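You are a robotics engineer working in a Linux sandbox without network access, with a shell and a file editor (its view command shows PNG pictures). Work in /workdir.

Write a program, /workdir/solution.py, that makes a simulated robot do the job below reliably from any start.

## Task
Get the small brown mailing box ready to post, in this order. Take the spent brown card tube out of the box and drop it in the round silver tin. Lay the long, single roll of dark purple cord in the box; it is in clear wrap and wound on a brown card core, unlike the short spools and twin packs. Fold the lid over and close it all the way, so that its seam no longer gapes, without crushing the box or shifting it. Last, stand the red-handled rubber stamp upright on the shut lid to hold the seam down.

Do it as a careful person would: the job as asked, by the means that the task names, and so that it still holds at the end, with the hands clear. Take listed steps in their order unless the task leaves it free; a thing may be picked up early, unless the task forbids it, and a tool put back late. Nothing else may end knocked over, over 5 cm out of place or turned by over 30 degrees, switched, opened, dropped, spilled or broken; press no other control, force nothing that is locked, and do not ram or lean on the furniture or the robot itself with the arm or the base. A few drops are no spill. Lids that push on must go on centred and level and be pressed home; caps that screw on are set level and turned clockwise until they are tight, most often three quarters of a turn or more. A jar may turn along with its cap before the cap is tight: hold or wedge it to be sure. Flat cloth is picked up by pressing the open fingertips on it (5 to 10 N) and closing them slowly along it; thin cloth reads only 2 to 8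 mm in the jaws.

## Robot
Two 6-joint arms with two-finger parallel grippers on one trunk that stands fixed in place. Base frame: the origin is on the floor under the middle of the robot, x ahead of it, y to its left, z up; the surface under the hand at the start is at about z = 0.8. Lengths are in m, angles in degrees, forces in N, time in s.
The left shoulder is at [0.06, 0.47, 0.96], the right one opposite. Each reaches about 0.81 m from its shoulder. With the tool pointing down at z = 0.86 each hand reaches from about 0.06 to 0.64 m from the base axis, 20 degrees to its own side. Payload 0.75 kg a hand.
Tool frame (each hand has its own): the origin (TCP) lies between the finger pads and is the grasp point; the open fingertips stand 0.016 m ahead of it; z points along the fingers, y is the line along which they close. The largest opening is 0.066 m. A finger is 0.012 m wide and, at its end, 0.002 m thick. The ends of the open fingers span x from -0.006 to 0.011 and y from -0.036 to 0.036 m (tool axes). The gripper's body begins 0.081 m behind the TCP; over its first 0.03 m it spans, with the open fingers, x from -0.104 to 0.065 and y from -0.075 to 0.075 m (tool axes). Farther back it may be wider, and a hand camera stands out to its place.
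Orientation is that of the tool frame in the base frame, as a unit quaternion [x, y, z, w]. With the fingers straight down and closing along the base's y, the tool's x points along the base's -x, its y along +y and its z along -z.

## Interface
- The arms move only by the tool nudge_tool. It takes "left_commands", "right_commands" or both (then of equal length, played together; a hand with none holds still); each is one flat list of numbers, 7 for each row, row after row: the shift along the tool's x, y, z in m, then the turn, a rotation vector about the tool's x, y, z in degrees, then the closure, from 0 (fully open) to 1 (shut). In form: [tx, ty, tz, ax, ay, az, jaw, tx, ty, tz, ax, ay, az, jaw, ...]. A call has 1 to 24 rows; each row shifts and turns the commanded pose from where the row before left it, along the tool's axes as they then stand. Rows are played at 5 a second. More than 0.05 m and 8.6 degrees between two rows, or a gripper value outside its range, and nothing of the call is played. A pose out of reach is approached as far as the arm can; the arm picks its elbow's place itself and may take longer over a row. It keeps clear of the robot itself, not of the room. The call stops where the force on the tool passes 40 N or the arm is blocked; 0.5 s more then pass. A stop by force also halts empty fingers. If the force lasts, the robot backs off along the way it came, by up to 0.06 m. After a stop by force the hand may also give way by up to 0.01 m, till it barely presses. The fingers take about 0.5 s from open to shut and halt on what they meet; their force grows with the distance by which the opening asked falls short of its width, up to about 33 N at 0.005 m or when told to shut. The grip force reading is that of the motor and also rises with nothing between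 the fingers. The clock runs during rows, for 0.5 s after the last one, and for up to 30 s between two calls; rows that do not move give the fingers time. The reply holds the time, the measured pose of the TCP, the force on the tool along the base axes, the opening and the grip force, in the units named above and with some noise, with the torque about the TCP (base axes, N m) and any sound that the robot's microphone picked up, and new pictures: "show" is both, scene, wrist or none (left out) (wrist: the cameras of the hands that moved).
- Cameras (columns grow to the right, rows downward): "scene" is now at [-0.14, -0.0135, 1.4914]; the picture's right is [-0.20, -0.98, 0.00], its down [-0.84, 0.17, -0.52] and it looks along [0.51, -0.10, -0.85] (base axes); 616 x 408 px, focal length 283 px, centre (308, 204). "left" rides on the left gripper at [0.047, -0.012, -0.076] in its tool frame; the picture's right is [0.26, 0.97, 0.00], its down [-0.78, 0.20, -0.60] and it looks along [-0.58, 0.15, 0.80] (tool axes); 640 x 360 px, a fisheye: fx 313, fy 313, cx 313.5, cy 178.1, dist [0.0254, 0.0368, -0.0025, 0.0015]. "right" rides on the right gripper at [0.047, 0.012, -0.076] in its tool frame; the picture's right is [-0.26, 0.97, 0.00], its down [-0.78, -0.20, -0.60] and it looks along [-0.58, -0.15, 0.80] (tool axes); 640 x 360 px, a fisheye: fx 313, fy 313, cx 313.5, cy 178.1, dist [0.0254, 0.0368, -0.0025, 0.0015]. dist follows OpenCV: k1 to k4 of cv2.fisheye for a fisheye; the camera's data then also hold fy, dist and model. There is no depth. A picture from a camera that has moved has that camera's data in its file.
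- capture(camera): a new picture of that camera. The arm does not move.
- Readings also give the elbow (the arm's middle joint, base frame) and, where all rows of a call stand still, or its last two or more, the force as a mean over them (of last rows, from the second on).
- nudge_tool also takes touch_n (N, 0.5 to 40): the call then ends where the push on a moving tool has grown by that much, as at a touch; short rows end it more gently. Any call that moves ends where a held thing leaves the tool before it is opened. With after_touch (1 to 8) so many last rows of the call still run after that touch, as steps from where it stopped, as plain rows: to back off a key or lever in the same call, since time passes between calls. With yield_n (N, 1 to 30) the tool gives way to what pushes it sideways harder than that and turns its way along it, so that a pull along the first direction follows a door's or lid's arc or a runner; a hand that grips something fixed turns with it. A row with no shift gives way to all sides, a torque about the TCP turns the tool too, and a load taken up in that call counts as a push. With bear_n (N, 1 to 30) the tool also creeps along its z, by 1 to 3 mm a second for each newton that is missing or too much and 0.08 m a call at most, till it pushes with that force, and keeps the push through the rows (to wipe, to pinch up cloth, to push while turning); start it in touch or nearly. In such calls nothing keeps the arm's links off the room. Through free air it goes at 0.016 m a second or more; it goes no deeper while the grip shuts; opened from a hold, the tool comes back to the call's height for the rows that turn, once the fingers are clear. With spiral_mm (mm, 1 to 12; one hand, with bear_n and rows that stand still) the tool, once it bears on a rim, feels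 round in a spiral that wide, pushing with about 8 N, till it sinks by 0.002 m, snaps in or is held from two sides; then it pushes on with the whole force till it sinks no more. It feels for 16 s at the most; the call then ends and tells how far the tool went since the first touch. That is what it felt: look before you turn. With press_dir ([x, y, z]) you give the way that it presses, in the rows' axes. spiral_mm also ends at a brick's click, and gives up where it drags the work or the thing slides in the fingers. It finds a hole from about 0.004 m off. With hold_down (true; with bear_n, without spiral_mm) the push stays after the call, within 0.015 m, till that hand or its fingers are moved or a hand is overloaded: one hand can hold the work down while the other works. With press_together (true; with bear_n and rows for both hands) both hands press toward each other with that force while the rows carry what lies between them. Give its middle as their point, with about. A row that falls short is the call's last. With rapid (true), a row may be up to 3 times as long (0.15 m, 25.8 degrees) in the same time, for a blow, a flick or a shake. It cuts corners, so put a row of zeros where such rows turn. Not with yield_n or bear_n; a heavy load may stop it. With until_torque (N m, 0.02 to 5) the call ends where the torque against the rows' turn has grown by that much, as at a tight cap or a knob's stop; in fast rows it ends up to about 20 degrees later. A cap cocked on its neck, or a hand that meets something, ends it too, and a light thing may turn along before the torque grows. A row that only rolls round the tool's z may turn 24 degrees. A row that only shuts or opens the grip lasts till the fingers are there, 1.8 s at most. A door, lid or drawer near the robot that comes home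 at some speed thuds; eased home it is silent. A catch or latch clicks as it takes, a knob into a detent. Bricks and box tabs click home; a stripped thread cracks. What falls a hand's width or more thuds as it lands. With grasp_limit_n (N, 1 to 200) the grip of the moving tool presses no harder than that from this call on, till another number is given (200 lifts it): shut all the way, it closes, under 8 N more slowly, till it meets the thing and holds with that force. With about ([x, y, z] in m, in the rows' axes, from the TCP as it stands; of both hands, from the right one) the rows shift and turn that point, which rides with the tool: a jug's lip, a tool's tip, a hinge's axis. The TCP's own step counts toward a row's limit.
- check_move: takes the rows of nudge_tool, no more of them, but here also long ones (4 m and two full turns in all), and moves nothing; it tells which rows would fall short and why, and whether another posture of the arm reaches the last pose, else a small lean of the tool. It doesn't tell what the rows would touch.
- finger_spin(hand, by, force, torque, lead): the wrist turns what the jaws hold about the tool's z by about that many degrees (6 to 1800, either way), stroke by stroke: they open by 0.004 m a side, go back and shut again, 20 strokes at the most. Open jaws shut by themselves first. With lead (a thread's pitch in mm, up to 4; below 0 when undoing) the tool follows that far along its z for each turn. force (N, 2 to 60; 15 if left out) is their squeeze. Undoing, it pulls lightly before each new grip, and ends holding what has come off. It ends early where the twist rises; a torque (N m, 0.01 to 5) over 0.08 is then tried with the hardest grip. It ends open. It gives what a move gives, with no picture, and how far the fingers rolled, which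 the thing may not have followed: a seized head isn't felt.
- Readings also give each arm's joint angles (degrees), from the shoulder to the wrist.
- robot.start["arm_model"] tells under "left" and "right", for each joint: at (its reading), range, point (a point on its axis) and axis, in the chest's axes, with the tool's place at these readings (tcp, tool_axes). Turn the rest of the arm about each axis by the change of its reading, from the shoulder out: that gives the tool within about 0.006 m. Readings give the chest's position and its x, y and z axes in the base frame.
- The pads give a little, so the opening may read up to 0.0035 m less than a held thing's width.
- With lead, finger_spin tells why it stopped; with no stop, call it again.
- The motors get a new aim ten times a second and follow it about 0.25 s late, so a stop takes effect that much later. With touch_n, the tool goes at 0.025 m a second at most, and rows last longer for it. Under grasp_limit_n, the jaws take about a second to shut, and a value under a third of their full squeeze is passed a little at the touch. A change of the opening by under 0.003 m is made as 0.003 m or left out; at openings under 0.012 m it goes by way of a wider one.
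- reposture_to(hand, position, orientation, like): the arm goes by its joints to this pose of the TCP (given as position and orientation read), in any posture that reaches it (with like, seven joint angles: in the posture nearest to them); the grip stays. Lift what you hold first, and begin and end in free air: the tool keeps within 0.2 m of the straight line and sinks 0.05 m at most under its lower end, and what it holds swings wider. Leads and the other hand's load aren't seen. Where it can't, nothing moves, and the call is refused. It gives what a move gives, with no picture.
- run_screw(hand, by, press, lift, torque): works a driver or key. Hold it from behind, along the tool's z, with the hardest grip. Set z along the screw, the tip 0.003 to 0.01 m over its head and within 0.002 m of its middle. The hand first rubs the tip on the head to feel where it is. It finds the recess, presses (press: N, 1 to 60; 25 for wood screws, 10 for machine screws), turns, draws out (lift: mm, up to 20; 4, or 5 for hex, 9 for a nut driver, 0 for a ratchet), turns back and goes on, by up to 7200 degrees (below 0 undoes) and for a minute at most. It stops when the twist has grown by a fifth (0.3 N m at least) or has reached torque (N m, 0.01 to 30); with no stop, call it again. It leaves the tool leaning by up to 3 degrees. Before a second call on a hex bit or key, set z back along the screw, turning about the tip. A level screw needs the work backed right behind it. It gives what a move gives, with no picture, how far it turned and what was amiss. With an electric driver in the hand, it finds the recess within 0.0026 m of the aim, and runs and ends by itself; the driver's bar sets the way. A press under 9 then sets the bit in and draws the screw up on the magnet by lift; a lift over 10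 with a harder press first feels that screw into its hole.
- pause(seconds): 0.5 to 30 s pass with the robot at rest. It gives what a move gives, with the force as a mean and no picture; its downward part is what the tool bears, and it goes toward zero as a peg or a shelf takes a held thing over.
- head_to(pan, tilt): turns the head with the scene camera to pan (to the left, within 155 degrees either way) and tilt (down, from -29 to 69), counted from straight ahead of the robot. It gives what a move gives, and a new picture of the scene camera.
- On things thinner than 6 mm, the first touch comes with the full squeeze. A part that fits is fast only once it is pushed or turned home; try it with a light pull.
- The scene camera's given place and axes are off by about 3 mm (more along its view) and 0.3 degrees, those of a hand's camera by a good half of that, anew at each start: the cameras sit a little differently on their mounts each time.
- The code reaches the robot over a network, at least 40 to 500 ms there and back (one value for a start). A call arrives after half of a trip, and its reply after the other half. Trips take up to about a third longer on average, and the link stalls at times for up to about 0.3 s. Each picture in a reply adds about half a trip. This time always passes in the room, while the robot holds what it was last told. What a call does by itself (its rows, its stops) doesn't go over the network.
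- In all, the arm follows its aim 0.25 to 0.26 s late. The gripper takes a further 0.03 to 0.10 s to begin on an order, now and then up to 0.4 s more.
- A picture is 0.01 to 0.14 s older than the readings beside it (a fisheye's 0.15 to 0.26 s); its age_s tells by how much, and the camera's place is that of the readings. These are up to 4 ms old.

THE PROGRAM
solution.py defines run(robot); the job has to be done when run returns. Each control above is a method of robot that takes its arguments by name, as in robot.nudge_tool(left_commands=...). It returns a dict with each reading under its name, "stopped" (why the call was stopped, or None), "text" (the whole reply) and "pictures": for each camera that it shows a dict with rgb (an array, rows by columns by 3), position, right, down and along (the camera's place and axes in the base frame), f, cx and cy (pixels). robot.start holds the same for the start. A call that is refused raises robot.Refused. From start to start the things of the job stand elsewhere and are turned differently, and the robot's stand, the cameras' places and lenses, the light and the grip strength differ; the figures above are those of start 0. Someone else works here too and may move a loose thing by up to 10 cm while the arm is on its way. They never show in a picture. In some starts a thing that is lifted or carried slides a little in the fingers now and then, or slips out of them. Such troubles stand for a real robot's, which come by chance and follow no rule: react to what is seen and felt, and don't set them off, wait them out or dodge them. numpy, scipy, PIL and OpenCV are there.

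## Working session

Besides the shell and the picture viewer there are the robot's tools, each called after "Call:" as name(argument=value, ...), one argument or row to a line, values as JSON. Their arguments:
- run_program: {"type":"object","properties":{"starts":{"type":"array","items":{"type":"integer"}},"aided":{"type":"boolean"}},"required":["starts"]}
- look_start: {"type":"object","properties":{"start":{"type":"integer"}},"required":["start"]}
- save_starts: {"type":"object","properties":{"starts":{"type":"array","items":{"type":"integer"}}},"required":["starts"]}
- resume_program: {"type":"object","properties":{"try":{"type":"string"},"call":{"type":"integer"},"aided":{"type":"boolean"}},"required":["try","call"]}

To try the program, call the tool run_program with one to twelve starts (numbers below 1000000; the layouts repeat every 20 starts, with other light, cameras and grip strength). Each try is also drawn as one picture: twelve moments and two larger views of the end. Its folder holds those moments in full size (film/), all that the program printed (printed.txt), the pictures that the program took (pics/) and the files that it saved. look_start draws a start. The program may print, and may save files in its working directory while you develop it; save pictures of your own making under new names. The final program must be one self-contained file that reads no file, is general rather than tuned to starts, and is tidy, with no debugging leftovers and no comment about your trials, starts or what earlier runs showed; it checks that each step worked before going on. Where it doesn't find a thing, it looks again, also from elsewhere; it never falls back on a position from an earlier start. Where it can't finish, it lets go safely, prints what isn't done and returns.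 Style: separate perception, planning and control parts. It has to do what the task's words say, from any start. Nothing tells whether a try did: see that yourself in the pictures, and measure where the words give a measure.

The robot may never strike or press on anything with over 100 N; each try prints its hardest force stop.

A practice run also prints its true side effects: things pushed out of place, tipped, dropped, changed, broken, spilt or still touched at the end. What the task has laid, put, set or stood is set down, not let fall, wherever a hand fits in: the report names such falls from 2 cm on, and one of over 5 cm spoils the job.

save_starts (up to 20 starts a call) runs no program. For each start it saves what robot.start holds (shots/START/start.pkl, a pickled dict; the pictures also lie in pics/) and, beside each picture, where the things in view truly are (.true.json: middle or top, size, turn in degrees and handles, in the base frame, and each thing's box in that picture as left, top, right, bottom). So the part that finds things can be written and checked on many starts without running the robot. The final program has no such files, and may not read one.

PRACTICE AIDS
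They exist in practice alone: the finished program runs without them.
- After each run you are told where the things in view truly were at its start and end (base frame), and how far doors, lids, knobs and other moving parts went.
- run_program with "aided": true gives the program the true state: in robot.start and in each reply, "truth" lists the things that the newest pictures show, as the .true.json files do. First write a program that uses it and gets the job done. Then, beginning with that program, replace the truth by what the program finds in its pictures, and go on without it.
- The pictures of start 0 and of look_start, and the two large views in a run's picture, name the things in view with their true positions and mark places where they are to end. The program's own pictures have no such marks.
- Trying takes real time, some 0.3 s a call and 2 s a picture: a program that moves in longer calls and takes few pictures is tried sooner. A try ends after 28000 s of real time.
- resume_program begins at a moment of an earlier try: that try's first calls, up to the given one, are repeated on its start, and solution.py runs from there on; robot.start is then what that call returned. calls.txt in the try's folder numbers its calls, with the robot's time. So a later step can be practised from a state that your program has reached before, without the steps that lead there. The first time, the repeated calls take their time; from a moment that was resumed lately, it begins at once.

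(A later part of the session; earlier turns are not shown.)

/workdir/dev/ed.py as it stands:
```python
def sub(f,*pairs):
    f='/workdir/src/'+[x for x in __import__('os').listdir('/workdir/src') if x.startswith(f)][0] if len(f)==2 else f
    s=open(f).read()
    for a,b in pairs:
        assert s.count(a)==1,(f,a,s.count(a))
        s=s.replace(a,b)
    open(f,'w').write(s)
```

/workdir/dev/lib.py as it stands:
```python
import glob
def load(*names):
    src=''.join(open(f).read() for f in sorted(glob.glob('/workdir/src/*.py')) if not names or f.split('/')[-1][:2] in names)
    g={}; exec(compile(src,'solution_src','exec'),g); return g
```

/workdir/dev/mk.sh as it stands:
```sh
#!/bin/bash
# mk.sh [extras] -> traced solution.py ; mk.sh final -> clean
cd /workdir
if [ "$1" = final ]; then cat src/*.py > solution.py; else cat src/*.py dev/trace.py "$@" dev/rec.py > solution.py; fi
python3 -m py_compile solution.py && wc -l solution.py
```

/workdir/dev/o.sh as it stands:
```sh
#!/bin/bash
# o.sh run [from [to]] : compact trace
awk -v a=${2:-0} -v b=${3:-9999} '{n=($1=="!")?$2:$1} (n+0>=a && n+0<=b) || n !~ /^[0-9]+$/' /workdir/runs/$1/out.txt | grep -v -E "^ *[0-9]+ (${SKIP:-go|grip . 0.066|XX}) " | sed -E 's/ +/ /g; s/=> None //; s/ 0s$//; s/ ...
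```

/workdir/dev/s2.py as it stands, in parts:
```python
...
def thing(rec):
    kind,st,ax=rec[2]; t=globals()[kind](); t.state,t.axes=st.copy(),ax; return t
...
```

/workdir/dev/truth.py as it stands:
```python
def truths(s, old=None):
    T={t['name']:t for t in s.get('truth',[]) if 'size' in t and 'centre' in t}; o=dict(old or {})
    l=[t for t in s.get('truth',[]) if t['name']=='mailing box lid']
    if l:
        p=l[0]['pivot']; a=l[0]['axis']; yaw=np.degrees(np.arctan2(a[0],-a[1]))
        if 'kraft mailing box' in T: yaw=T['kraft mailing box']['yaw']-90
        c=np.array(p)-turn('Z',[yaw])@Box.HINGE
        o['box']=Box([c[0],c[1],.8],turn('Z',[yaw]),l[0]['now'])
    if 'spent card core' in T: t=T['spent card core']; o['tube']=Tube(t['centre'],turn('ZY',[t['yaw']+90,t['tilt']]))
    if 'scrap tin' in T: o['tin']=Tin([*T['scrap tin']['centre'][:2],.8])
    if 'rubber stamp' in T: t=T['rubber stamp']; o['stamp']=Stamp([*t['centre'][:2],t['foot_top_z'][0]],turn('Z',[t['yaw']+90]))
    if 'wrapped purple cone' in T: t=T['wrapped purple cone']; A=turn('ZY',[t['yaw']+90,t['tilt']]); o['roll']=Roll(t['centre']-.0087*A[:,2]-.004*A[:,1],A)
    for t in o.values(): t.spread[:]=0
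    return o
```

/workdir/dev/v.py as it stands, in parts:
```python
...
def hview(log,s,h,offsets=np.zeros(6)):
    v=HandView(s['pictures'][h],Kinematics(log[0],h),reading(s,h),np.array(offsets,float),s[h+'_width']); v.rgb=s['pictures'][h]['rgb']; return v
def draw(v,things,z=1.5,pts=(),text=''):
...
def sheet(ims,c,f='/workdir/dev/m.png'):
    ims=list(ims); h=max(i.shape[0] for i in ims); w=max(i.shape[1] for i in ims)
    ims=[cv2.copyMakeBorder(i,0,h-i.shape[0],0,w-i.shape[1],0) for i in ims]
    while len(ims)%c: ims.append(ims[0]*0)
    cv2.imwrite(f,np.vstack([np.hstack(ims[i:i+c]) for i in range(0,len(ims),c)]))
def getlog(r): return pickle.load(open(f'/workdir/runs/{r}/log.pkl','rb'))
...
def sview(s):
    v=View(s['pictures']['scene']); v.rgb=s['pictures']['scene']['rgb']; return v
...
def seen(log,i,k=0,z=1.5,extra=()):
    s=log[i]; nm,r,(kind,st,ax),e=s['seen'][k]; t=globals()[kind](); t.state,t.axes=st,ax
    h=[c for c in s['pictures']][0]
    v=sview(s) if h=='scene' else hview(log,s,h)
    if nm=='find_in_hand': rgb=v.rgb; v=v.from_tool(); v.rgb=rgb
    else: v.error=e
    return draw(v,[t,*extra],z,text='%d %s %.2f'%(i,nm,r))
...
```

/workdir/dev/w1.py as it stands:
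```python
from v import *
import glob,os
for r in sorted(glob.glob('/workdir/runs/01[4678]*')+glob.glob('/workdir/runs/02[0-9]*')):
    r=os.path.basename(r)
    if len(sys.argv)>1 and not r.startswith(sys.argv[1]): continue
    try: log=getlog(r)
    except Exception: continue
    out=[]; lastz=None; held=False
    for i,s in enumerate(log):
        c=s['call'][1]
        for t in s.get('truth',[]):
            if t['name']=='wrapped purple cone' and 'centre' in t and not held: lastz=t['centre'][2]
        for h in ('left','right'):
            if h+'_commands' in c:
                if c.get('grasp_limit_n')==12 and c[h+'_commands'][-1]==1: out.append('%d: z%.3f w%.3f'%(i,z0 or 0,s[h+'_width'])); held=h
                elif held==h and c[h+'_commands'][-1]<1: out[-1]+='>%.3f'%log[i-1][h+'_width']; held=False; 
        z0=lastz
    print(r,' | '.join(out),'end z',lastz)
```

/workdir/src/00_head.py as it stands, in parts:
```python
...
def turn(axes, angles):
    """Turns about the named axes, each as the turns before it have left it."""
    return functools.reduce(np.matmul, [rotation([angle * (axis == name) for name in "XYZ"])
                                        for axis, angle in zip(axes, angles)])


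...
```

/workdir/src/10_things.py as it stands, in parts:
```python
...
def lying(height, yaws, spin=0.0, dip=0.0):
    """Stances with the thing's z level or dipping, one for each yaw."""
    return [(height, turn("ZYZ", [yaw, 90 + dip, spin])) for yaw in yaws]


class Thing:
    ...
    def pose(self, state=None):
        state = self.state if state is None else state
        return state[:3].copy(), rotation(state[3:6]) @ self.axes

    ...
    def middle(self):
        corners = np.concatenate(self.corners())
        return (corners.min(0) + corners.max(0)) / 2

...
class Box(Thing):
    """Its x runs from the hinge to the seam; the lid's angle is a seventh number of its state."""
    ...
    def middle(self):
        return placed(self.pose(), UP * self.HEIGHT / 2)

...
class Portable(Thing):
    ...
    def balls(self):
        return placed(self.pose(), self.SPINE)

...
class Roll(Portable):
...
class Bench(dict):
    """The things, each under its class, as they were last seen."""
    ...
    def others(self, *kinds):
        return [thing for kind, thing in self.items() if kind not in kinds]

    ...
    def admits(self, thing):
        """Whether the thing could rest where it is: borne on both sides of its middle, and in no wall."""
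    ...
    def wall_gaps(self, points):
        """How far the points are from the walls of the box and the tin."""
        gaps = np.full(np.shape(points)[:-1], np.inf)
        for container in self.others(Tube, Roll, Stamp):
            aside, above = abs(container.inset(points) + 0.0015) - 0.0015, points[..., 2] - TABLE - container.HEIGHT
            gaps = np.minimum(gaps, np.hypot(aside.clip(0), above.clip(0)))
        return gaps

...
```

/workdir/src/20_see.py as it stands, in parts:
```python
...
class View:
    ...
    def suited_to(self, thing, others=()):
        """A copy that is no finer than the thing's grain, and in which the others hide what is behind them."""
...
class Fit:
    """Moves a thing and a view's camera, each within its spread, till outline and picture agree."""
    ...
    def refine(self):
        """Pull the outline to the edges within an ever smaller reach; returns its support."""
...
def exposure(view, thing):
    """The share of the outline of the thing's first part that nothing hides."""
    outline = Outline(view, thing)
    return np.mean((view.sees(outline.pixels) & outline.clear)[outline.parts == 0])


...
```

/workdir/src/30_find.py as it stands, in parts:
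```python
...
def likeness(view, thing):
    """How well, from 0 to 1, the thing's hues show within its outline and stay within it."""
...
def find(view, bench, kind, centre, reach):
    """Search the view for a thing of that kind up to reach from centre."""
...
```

```bash
cd /workdir; cd dev; python3 w1.py 022; for r in 40 60 61 62 63 65 68 75; do grep -E "DROP|tip_over|nudge R|nudge T|pick.*False|put .*False" ../runs/022_start$r/out.txt | cut -c1-70 | tr '\n' ';' | sed -E 's/ +/ /g'; echo; done; python3 hist.py roll,box 022_start40 022_start62 022_start61
```

```text
022_start40 41: z0.815 w0.044>0.044 | 61: z0.848 w0.037>0.037 end z 0.821
022_start60 44: z0.815 w0.044>0.044 | 60: z0.814 w0.044>0.043 end z 0.818
022_start61 40: z0.815 w0.044>0.044 | 55: z0.814 w0.041>0.041 end z 0.818
022_start62 48: z0.822 w0.030>0.030 | 70: z0.814 w0.044>0.044 | 91: z0.814 w0.041>0.000 | 106: z0.814 w0.044>0.043 end z 0.818
022_start63 40: z0.815 w0.044>0.044 | 61: z0.815 w0.031>0.030 | 83: z0.813 w0.045>0.045 end z 0.818
022_start65 35: z0.815 w0.043>0.043 | 49: z0.821 w0.029>0.029 | 70: z0.821 w0.029>0.029 | 91: z0.811 w0.044>0.043 end z 0.815
022_start68 38: z0.815 w0.044>0.044 | 57: z0.811 w0.044>0.043 end z 0.816
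022_start75 39: z0.815 w0.045>0.045 | 53: z0.814 w0.045>0.044 end z 0.818
 44 DROP roll of cord row 10 at [0.43 0.056 0.899];
 11 pick right Tube ([ 0.383 -0.001 0.837] <105,18,8>) 0 => False 0s; 47 DROP roll of cord row 7 at [0.429 0.081 0.889];
 43 DROP roll of cord row 5 at [0.441 0.114 0.893];
 35 pick left Roll ([0.428 0.168 0.82 ] <1,18,0>) 0 => False 0s; 60 tip_over left => None 1s; 73 DROP roll of cord row 7 at [0.42 0.086 0.891];
 43 DROP roll of cord row 14 at [0.411 0.003 0.896]; 62 put right <-55,-21,-1> => False 0s; 73 tip_over right => None 1s;
 37 DROP roll of cord row 15 at [0.436 0.27 0.851]; 62 tip_over left => None 1s; 81 tip_over left => None 1s;
 41 DROP roll of cord row 13 at [0.414 0.126 0.893];
 41 DROP roll of cord row 16 at [0.431 0.228 0.847];
022_start40 40-41 roll [444 163 817 -89 91] | 41-42 roll [447 161 844 -88 91] | 42-43 roll [ 438 156 842 -179 92] | 43-44 roll [ 437 85 848 -172 44] | 60-61 roll [ 432 84 849 -166 41] | 60-61 box [390 -2 821 89 0] | 61-62 roll [ 434 83 874 -166 40] | 62-63 roll [406 2 915 173 40] | 65-66 roll [403 2 905 173 40] | 66-67 roll [402 3 903 173 40] | 67-68 roll [391 4 855 173 40] | 68-69 roll [383 -6 821 169 91] | 68-69 box [394 -3 821 89 0] | 78-79 roll [384 -4 821 169 91] | 78-79 box [396 -1 821 89 0]
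022_start62 33-34 roll [ 408 112 822 -111 91] | 46-47 box [390 -2 821 89 0] | 47-48 roll [ 408 114 822 -102 91] | 48-49 roll [ 408 115 847 -100 91] | 49-50 roll [ 415 155 845 -104 91] | 51-52 roll [ 412 157 832 -108 92] | 52-53 roll [ 412 155 832 -107 91] | 53-54 roll [ 416 151 822 -102 91] | 58-59 roll [417 169 820 -94 91] | 59-60 roll [418 186 814 -94 91] | 69-70 roll [418 174 816 -93 91] | 70-71 roll [419 173 842 -93 91] | 71-72 roll [ 403 160 841 -178 93] | 72-73 roll [368 184 814 -60 91] | 72-73 box [390 -4 821 89 0] | 90-91 roll [371 180 814 -60 91] | 91-92 roll [368 182 814 -62 91] | 105-106 roll [372 177 815 -60 91] | 106-107 roll [372 177 841 -60 91] | 107-108 roll [ 354 157 836 -178 94] | 108-109 roll [ 403 -21 881 -177 94] | 111-112 roll [ 397 -20 869 -178 94] | 112-113 roll [ 384 -18 825 -177 83] | 113-114 roll [ 383 -18 818 -176 91] | 113-114 box [392 -5 821 89 0] | 121-122 roll [ 386 -21 818 -177 91] | 121-122 box [394 -7 821 89 0]
022_start61 39-40 roll [444 166 817 -89 91] | 40-41 roll [447 165 843 -88 91] | 41-42 roll [ 434 154 844 -179 92] | 42-43 roll [ 447 144 814 -178 91] | 54-55 roll [ 445 143 814 -178 91] | 55-56 roll [ 447 142 840 -178 91] | 56-57 roll [ 405 -12 879 -180 91] | 59-60 roll [ 400 -9 865 -180 91] | 60-61 roll [ 385 -9 821 -180 91] | 61-62 roll [386 -9 818 180 91] | 61-62 box [393 -1 821 90 0]
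```

```bash
cd /workdir; export SKIP='go|grip|travel|settle|rise|feel_floor|lower|find_in_hand|has_moved'; bash dev/o.sh 022_start40 44 74;  SKIP='go|grip|travel|feel_floor|lower|find_in_hand|has_moved|align|find' bash dev/o.sh 022_start65 48 82; cd dev; python3 hist.py roll 022_start65 022_start63; cat > t4.py <<'E'
from v import *
log=getlog('022_start40')
ims=[]
for i,s in enumerate(log):
    if 44<i<66:
        for k,x in enumerate(s.get('seen',[])):
            if x[2] and x[2][0]=='Roll': ims.append(seen(log,i,k,1))
for i in range(62,66):
    for p in log[i]['pictures'].values(): ims.append(p['rgb'][...,::-1])
sheet(ims[:6],2)
E
python3 t4.py
```

```text
 44 DROP roll of cord row 10 at [.43 .056 .899]
 46 find => S(.84 Box[.3902 .0033] yaw .3 lid 112.1) 1s
 47 find => S(.91 Tin[.4512 -.2696 .7999] z[0 0 1])
 47 note_slip L 1s
 50 align => S(.86 Box[.3902 .0045] yaw .3 lid 110.8) d[2 2 2] e[.8 -.5 .3 .7 1.3 -3.4]
 50 find => S(.10 Roll[.4011 .086 .8582] z[.99 .06 .11]) d[-0 0 -0] e[.8 -.5 .3 .7 1.3 -3.4] 6s
 52 find => S(.88 Roll[.4499 .0999 .8199] z[-.75 .65 .11]) 3s
 54 align => S(.67 Box[.3902 .0045] yaw .6 lid 109.1) d[2 1 -0] e[.8 -.3 .3 .8 1 -3.2]
 54 find => S(.72 Roll[.4455 .095 .8151] z[-.43 .9 -0]) d[0 0 -0] e[.8 -.3 .3 .8 1 -3.2] 6s
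 54 plan_move => T(13.4 L ([.437 .112 .82] <-64,10,0>) -> ([.389 .024 .828] <-88,10,-8>) Box) 1s
 57 align => S(.70 Roll[.4455 .0947 .8151] z[-.39 .92 -0]) d[4 5 -1] e[1.4 -.3 .4 .4 1.2 -5.3]
 60 bear_down L .022 3 at [.4394 .1085 .819] w.055 F[-6 6 8]
 62 pick L Roll ([.437 .112 .82] <-64,10,0>) 0 => True
 64 align => S(.07 Box[.3902 .0047] yaw .2 lid 110.0) d[-0 -1 -1] e[.6 -.2 .4 .2 1 -3.5]
 65 find => S(.83 Box[.3908 .0027] yaw .2 lid 112.1) 1s
 70 put L <-88,10,-8> => True 1s
 73 align => S(.90 Box[.3907 .004] yaw .2 lid 110.5) d[-2 2 1] e[.8 -.5 .5 -.1 1.7 -3]
 73 find => S(.94 Roll[.3743 .0125 .8192] z[.18 .98 0]) d[-0 0 -0] e[.8 -.5 .5 -.1 1.7 -3] 8s
Not done: stand the stamp on the lid.
 48 bear_down L .021 3 at [.4015 .2763 .8199] w.066 F[-4 4 10]
 50 rise L .025 => True at [.4016 .2737 .8429] w.029 F[-1 1 -9]
 50 pick L Roll ([.401 .277 .82] <-70,10,0>) 0 => True
 52 settle L ([.4 .274 .844] <-72,10,0>) .005 => True at [.398 .2751 .8435] w.029 F[13 -5 -5]
 55 settle L ([.4 .274 .832] <-72,10,0>) => True at [.3998 .2745 .8327] w.029 F[12 -7 -5]
 56 bear_down L .022 3 at [.4035 .2733 .83] w.029 F[3 -2 6]
 58 rise L .040 [0 0 1] => True at [.405 .2733 .8713] w.050 F[-1 -1 -9]
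 58 put L <-70,10,0> => True
 58 put_aside L
 60 settle L ([.405 .274 .843] <-72,12,2>) => True at [.4046 .2748 .8429] w.066 F[3 -1 6]
 62 rise L .040 => True at [.451 .2896 .8851] w.066 F[-0 0 -9]
 62 tip_over L 1s
 64 plan_move => T(9.6 L ([.429 .288 .82] <-73,10,0>) -> ([.381 .102 .83] <-86,9,-16>) Box) 2s
 65 settle L ([.427 .295 .859] <-73,10,0>) .004 => True at [.4259 .2939 .8619] w.066 F[13 -6 -4]
 67 settle L ([.428 .293 .844] <-73,10,0>) => True at [.4279 .293 .8428] w.066 F[2 -0 6]
 69 bear_down L .021 3 at [.4293 .2893 .8206] w.066 F[-2 1 5]
 71 rise L .025 => True at [.4294 .2877 .8449] w.029 F[-0 0 -10]
 71 pick L Roll ([.429 .288 .82] <-73,10,0>) 0 => True
 73 settle L ([.42 .287 .844] <-72,10,0>) .005 => True at [.4189 .2877 .8445] w.029 F[12 -4 -5]
 74 settle L ([.42 .287 .832] <-72,10,0>) => True at [.4186 .2859 .8323] w.029 F[3 -1 5]
 75 bear_down L .021 3 at [.4187 .2858 .8188] w.029 F[-0 0 13]
 77 rise L .040 [0 0 1] => True at [.4209 .2861 .8574] w.050 F[-1 -0 -9]
 77 put L <-73,10,0> => True
 77 put_aside L
 79 settle L ([.421 .287 .843] <-72,10,1>) => True at [.4196 .2875 .842] w.066 F[1 -1 6]
 81 rise L .040 => True at [.3741 .2698 .8842] w.066 F[1 1 -10]
 81 tip_over L 1s
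Not done: stand the stamp on the lid.
022_start65 34-35 roll [445 266 815 -87 91] | 35-36 roll [446 266 842 -87 91] | 36-37 roll [407 265 822 24 91] | 37-38 roll [405 265 821 22 91] | 48-49 roll [398 263 820 21 91] | 49-50 roll [403 262 845 21 91] | 50-51 roll [399 263 845 19 91] | 52-53 roll [399 263 833 19 91] | 53-54 roll [402 260 834 19 91] | 54-55 roll [400 262 834 19 91] | 55-56 roll [404 261 831 18 89] | 56-57 roll [396 263 818 19 91] | 57-58 roll [399 264 819 19 91] | 60-61 roll [433 275 821 19 91] | 69-70 roll [429 274 821 18 91] | 70-71 roll [432 273 848 18 91] | 71-72 roll [422 273 847 19 91] | 73-74 roll [421 272 835 19 91] | 74-75 roll [421 272 821 19 91] | 79-80 roll [385 253 814 29 91] | 80-81 roll [378 248 811 28 92] | 90-91 roll [384 251 812 27 91] | 91-92 roll [388 249 839 28 91] | 92-93 roll [386 246 839 -1 90] | 93-94 roll [406 91 880 -2 91] | 96-97 roll [403 89 881 -2 91] | 97-98 roll [398 87 868 -1 90] | 98-99 roll [398 87 870 -1 90] | 99-100 roll [396 89 871 -1 90] | 100-101 roll [386 88 827 0 90] | 101-102 roll [380 87 815 -1 92]
022_start63 39-40 roll [445 164 817 -88 91] | 40-41 roll [447 162 840 -88 91] | 41-42 roll [ 436 150 841 -177 91] | 42-43 roll [386 -5 815 34 92] | 60-61 roll [389 -5 815 35 92] | 61-62 roll [389 -6 837 34 92] | 62-63 roll [ 379 -171 837 27 93] | 64-65 roll [ 383 -168 838 28 93] | 65-66 roll [ 383 -165 826 28 93] | 66-67 roll [ 386 -162 811 29 92] | 67-68 roll [ 378 -166 811 30 92] | 68-69 roll [ 381 -163 812 31 91] | 71-72 roll [ 407 -149 813 20 91] | 82-83 roll [ 413 -147 813 19 91] | 83-84 roll [ 413 -147 838 19 91] | 84-85 roll [403 -12 878 -1 91] | 87-88 roll [397 -14 864 0 91] | 88-89 roll [397 -13 868 -1 92] | 89-90 roll [383 -13 826 4 82] | 90-91 roll [383 -12 818 0 91]
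```

View /workdir/dev/m.png

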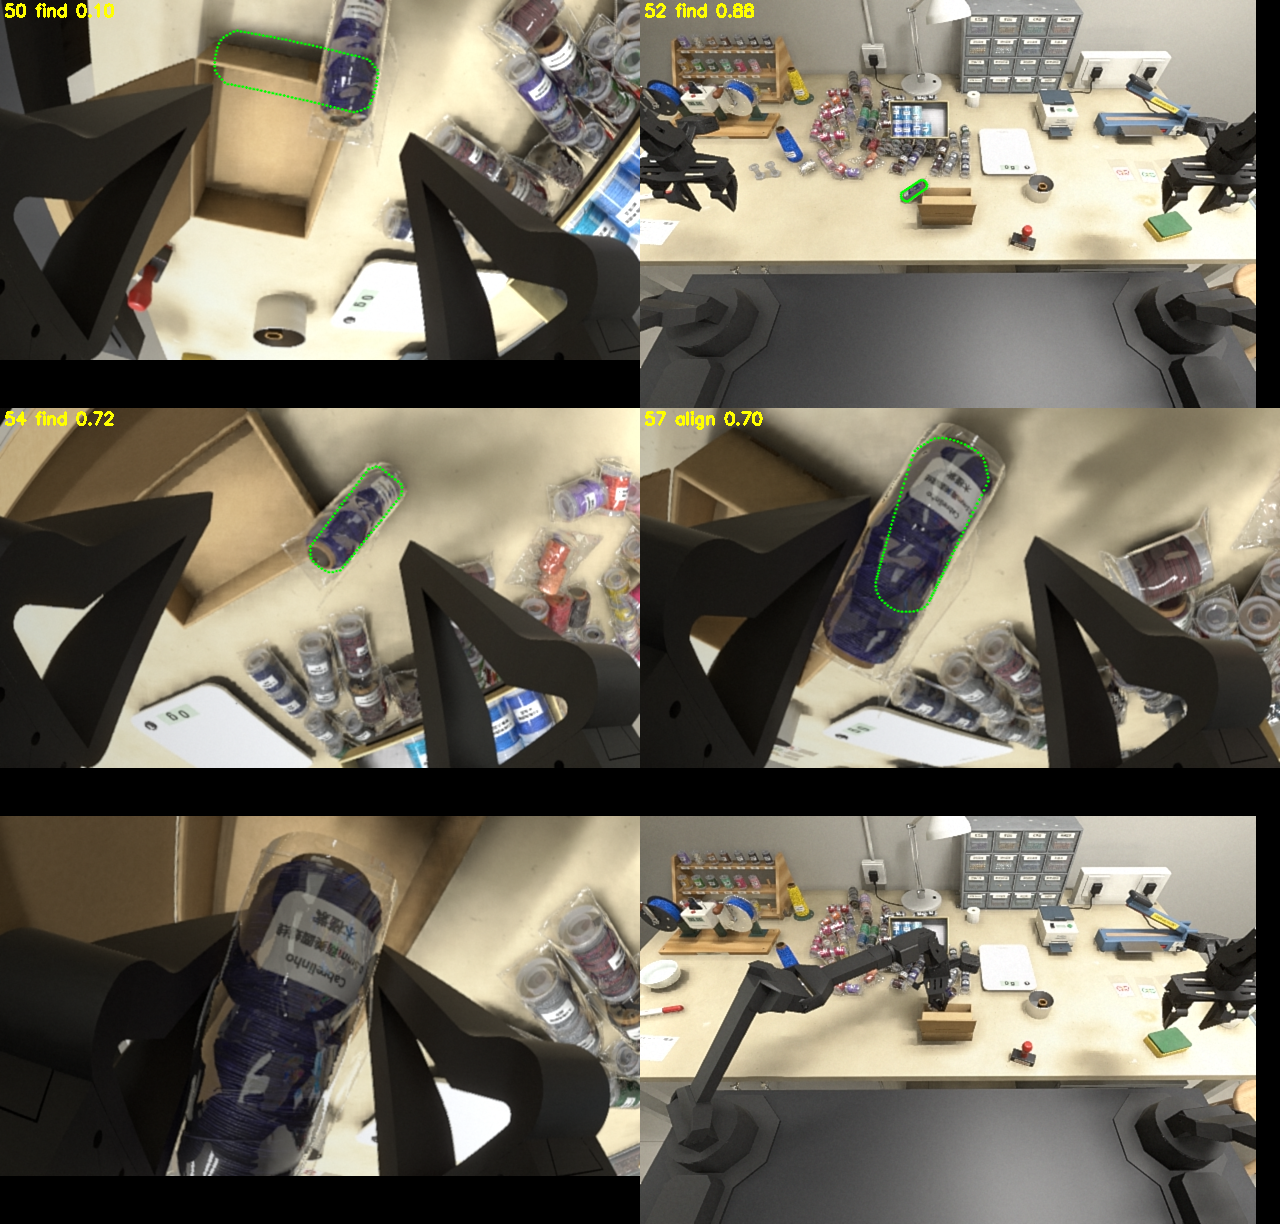

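```bash
cd /workdir/dev; cat refind.py; python3 - <<'E'
import sys; sys.path.insert(0,'/workdir/dev')
from ed import sub
sub('10',('''    PERCHES = (lying(0.021, range(0, 180, 12)) + lying(RADIUS + Box.HEIGHT - Box.FLOOR / 2, range(0, 180, 12))
               + lying(0.033, range(0, 360, 12), dip=-23) + lying(0.043, range(0, 360, 12), dip=-36))''',
'''    PERCHES = (lying(0.021, range(0, 180, 12)) + lying(RADIUS + Box.HEIGHT - Box.FLOOR / 2, range(0, 180, 12))
               + lying(0.033, range(0, 360, 12), dip=-23) + lying(0.042, range(0, 360, 12), dip=-35)
               + lying(0.047, range(0, 360, 12), dip=-47))'''))
E
python3 refind.py 022_start40 | tail -20
```

```text
from v import *
# replay of the finds of the 018 runs on hand views, against the truth
from hist import N
for r in sys.argv[1:]:
    log=getlog(r); B=Bench(); T={}; out=[]; prev=None
    for i,s in enumerate(log):
        for t in s.get('truth',[]):
            if t['name'] in N and 'centre' in t: T[N[t['name']]]=t
        for k,(nm,rating,th,e) in enumerate(s.get('seen',[])):
            if not th or nm=='find_in_hand': continue
            K=globals()[th[0]]; t=K(); t.state,t.axes=th[1].copy(),th[2]; h=list(s['pictures'])[0] if s['pictures'] else None
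            if K in (Box,Tin) and rating>.5:
                if K is Box and nm=='find' and Box in B: t=t.opened(B[Box].angle)
                if nm=='find' or K is Box: B[K]=t
            if nm=='find' and K in (Tube,Roll) and h in('left','right') and k==1:
                tr=T[K.__name__.lower()]; key=(K,tuple(np.round(tr['centre'],2)))
                if key==prev or tr['centre'][:2] in ([.39,0],[.39,.1],[.39,.05]): continue
                prev=key
                v=hview(log,s,h,e); v.spread=FINE/3; t0=time.time(); g=find(v,B,K,np.array(tr['centre'])+[.02,0,0],.13)
                off=np.array(T['box']['centre'])-B[Box].middle()
                print(r,i,K.__name__,'was %.2f now %.2f'%(rating,g.rating),'err',((g.thing.middle()+off-tr['centre'])*1e3).round(),'dip %.0f true %.0f'%(np.degrees(np.arcsin(abs(g.thing.pose()[1][2,2]))),abs(90-tr['tilt'])),'%.0fs'%(time.time()-t0))
022_start40 27 Tube was 0.82 now 0.83 err [2. 1. 0.] dip 89 true 90 4s
022_start40 50 Roll was 0.10 now 0.21 err [137.  51. -33.] dip 0 true 46 6s
022_start40 73 Roll was 0.94 now 0.92 err [-5. 12. -2.] dip 0 true 1 8s
```

```bash
cd /workdir/dev; cat > rf.py <<'E'
from v import *
def refind(log,i,k=-1,verbose=True):
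    s=log[i]; things,kind,centre,reach,err,spread=s['finds'][k]
    B=Bench()
    for n,st,ax in things:
        t=globals()[n](); t.state,t.axes=st.copy(),ax; B[globals()[n]]=t
    h=list(s['pictures'])[0]; v=sview(s) if h=='scene' else hview(log,s,h,err); v.spread=spread
    t0=time.time(); g=find(v,B,globals()[kind],centre,reach)
    if verbose: print(i,kind,'%.2f'%g.rating,g.thing and g.thing.middle().round(3),g.thing and g.thing.pose()[1][:,2].round(2),'%.0fs'%(time.time()-t0))
    if g.error is not None: v.error=g.error
    return v,g
if __name__=='__main__':
    log=getlog(sys.argv[1]); ims=[]
    for i in sys.argv[2:]:
        v,g=refind(log,int(i)); ims.append(draw(v,[g.thing],1,text='%s %.2f'%(i,g.rating)))
    sheet(ims,2)
E
python3 rf.py 022_start40 50 52 54
```

```text
50 Roll 0.10 [0.401 0.086 0.858] [0.99 0.06 0.11] 7s
52 Roll 0.88 [0.45 0.1  0.82] [-0.75  0.65  0.11] 3s
54 Roll 0.72 [0.446 0.095 0.815] [-0.43  0.9  -0.  ] 5s
```

```bash
cd /workdir/dev; cat > t4.py <<'E'
from rf import *
log=getlog('022_start40'); ims=[]
for i in (50,52,54):
    s=log[i]; things,kind,centre,reach,err,spread=s['finds'][-1]
    B=Bench()
    for n,st,ax in things:
        t=globals()[n](); t.state,t.axes=st.copy(),ax; B[globals()[n]]=t
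    h=list(s['pictures'])[0]; v=sview(s) if h=='scene' else hview(log,s,h,err); v.spread=spread
    ax=turn('ZY',[-172+90,44])
    for sg in (1,-1):
        t=Roll(np.array([.437,.0895,.848])+sg*.009*ax[:,2],ax); t.spread=np.array(Roll.SPREAD)+[0,0,.002,4,4,0]
        w=v.suited_to(t,B.others(Roll)); r=Fit(w,t).refine()
        print(i,sg,'%.2f'%r,'%.2f'%likeness(w,t),B.admits(t),'%.2f'%exposure(w,t),t.middle().round(3),t.pose()[1][:,2].round(2),(B.wall_gaps(t.balls())*1e3).round())
        ims.append(draw(v,[t],1))
sheet(ims[::2],2)
E
python3 t4.py
```

```text
50 1 0.64 1.00 True 1.00 [0.434 0.081 0.853] [ 0.02 -0.73  0.69] [33. 30. 26. 23. 19. 16. 13. 12. 12. 14. 17. 21. 24. 28. 31. 34. 37.]
50 -1 0.93 1.00 True 0.83 [0.433 0.099 0.839] [ 0.01 -0.71  0.7 ] [51. 47. 44. 40. 37. 34. 30. 27. 24. 20. 17. 15. 15. 16. 18. 21. 24.]
52 1 0.59 0.91 True 1.00 [0.44  0.079 0.854] [ 0.11 -0.74  0.67] [31. 28. 24. 21. 17. 14. 12. 11. 13. 15. 18. 22. 25. 28. 31. 34. 37.]
52 -1 1.00 0.92 True 1.00 [0.432 0.097 0.841] [ 0.   -0.7   0.71] [48. 45. 41. 38. 35. 31. 28. 25. 21. 18. 16. 15. 15. 17. 19. 23. 26.]
54 1 0.57 1.00 True 1.00 [0.435 0.08  0.853] [ 0.02 -0.71  0.71] [32. 29. 25. 22. 18. 15. 12. 11. 12. 14. 18. 21. 25. 28. 31. 35. 38.]
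54 -1 0.80 1.00 True 1.00 [0.433 0.098 0.841] [-0.01 -0.67  0.74] [48. 45. 42. 39. 36. 32. 29. 26. 23. 20. 18. 16. 16. 18. 20. 23. 27.]
```

```bash
cd /workdir/dev; python3 - <<'E'
import sys; sys.path.insert(0,'/workdir/dev')
from ed import sub
sub('10',('''lying(0.042, range(0, 360, 12), dip=-35)
               + lying(0.047, range(0, 360, 12), dip=-47))''','''lying(0.04, range(0, 360, 12), dip=-35)
               + lying(0.043, range(0, 360, 12), dip=-46))'''))
E
python3 rf.py 022_start40 52 54; cd ..; bash dev/mk.sh
```

```text
52 Roll 0.88 [0.45 0.1  0.82] [-0.75  0.65  0.11] 3s
54 Roll 0.72 [0.446 0.095 0.815] [-0.43  0.9  -0.  ] 5s
1724 solution.py
```

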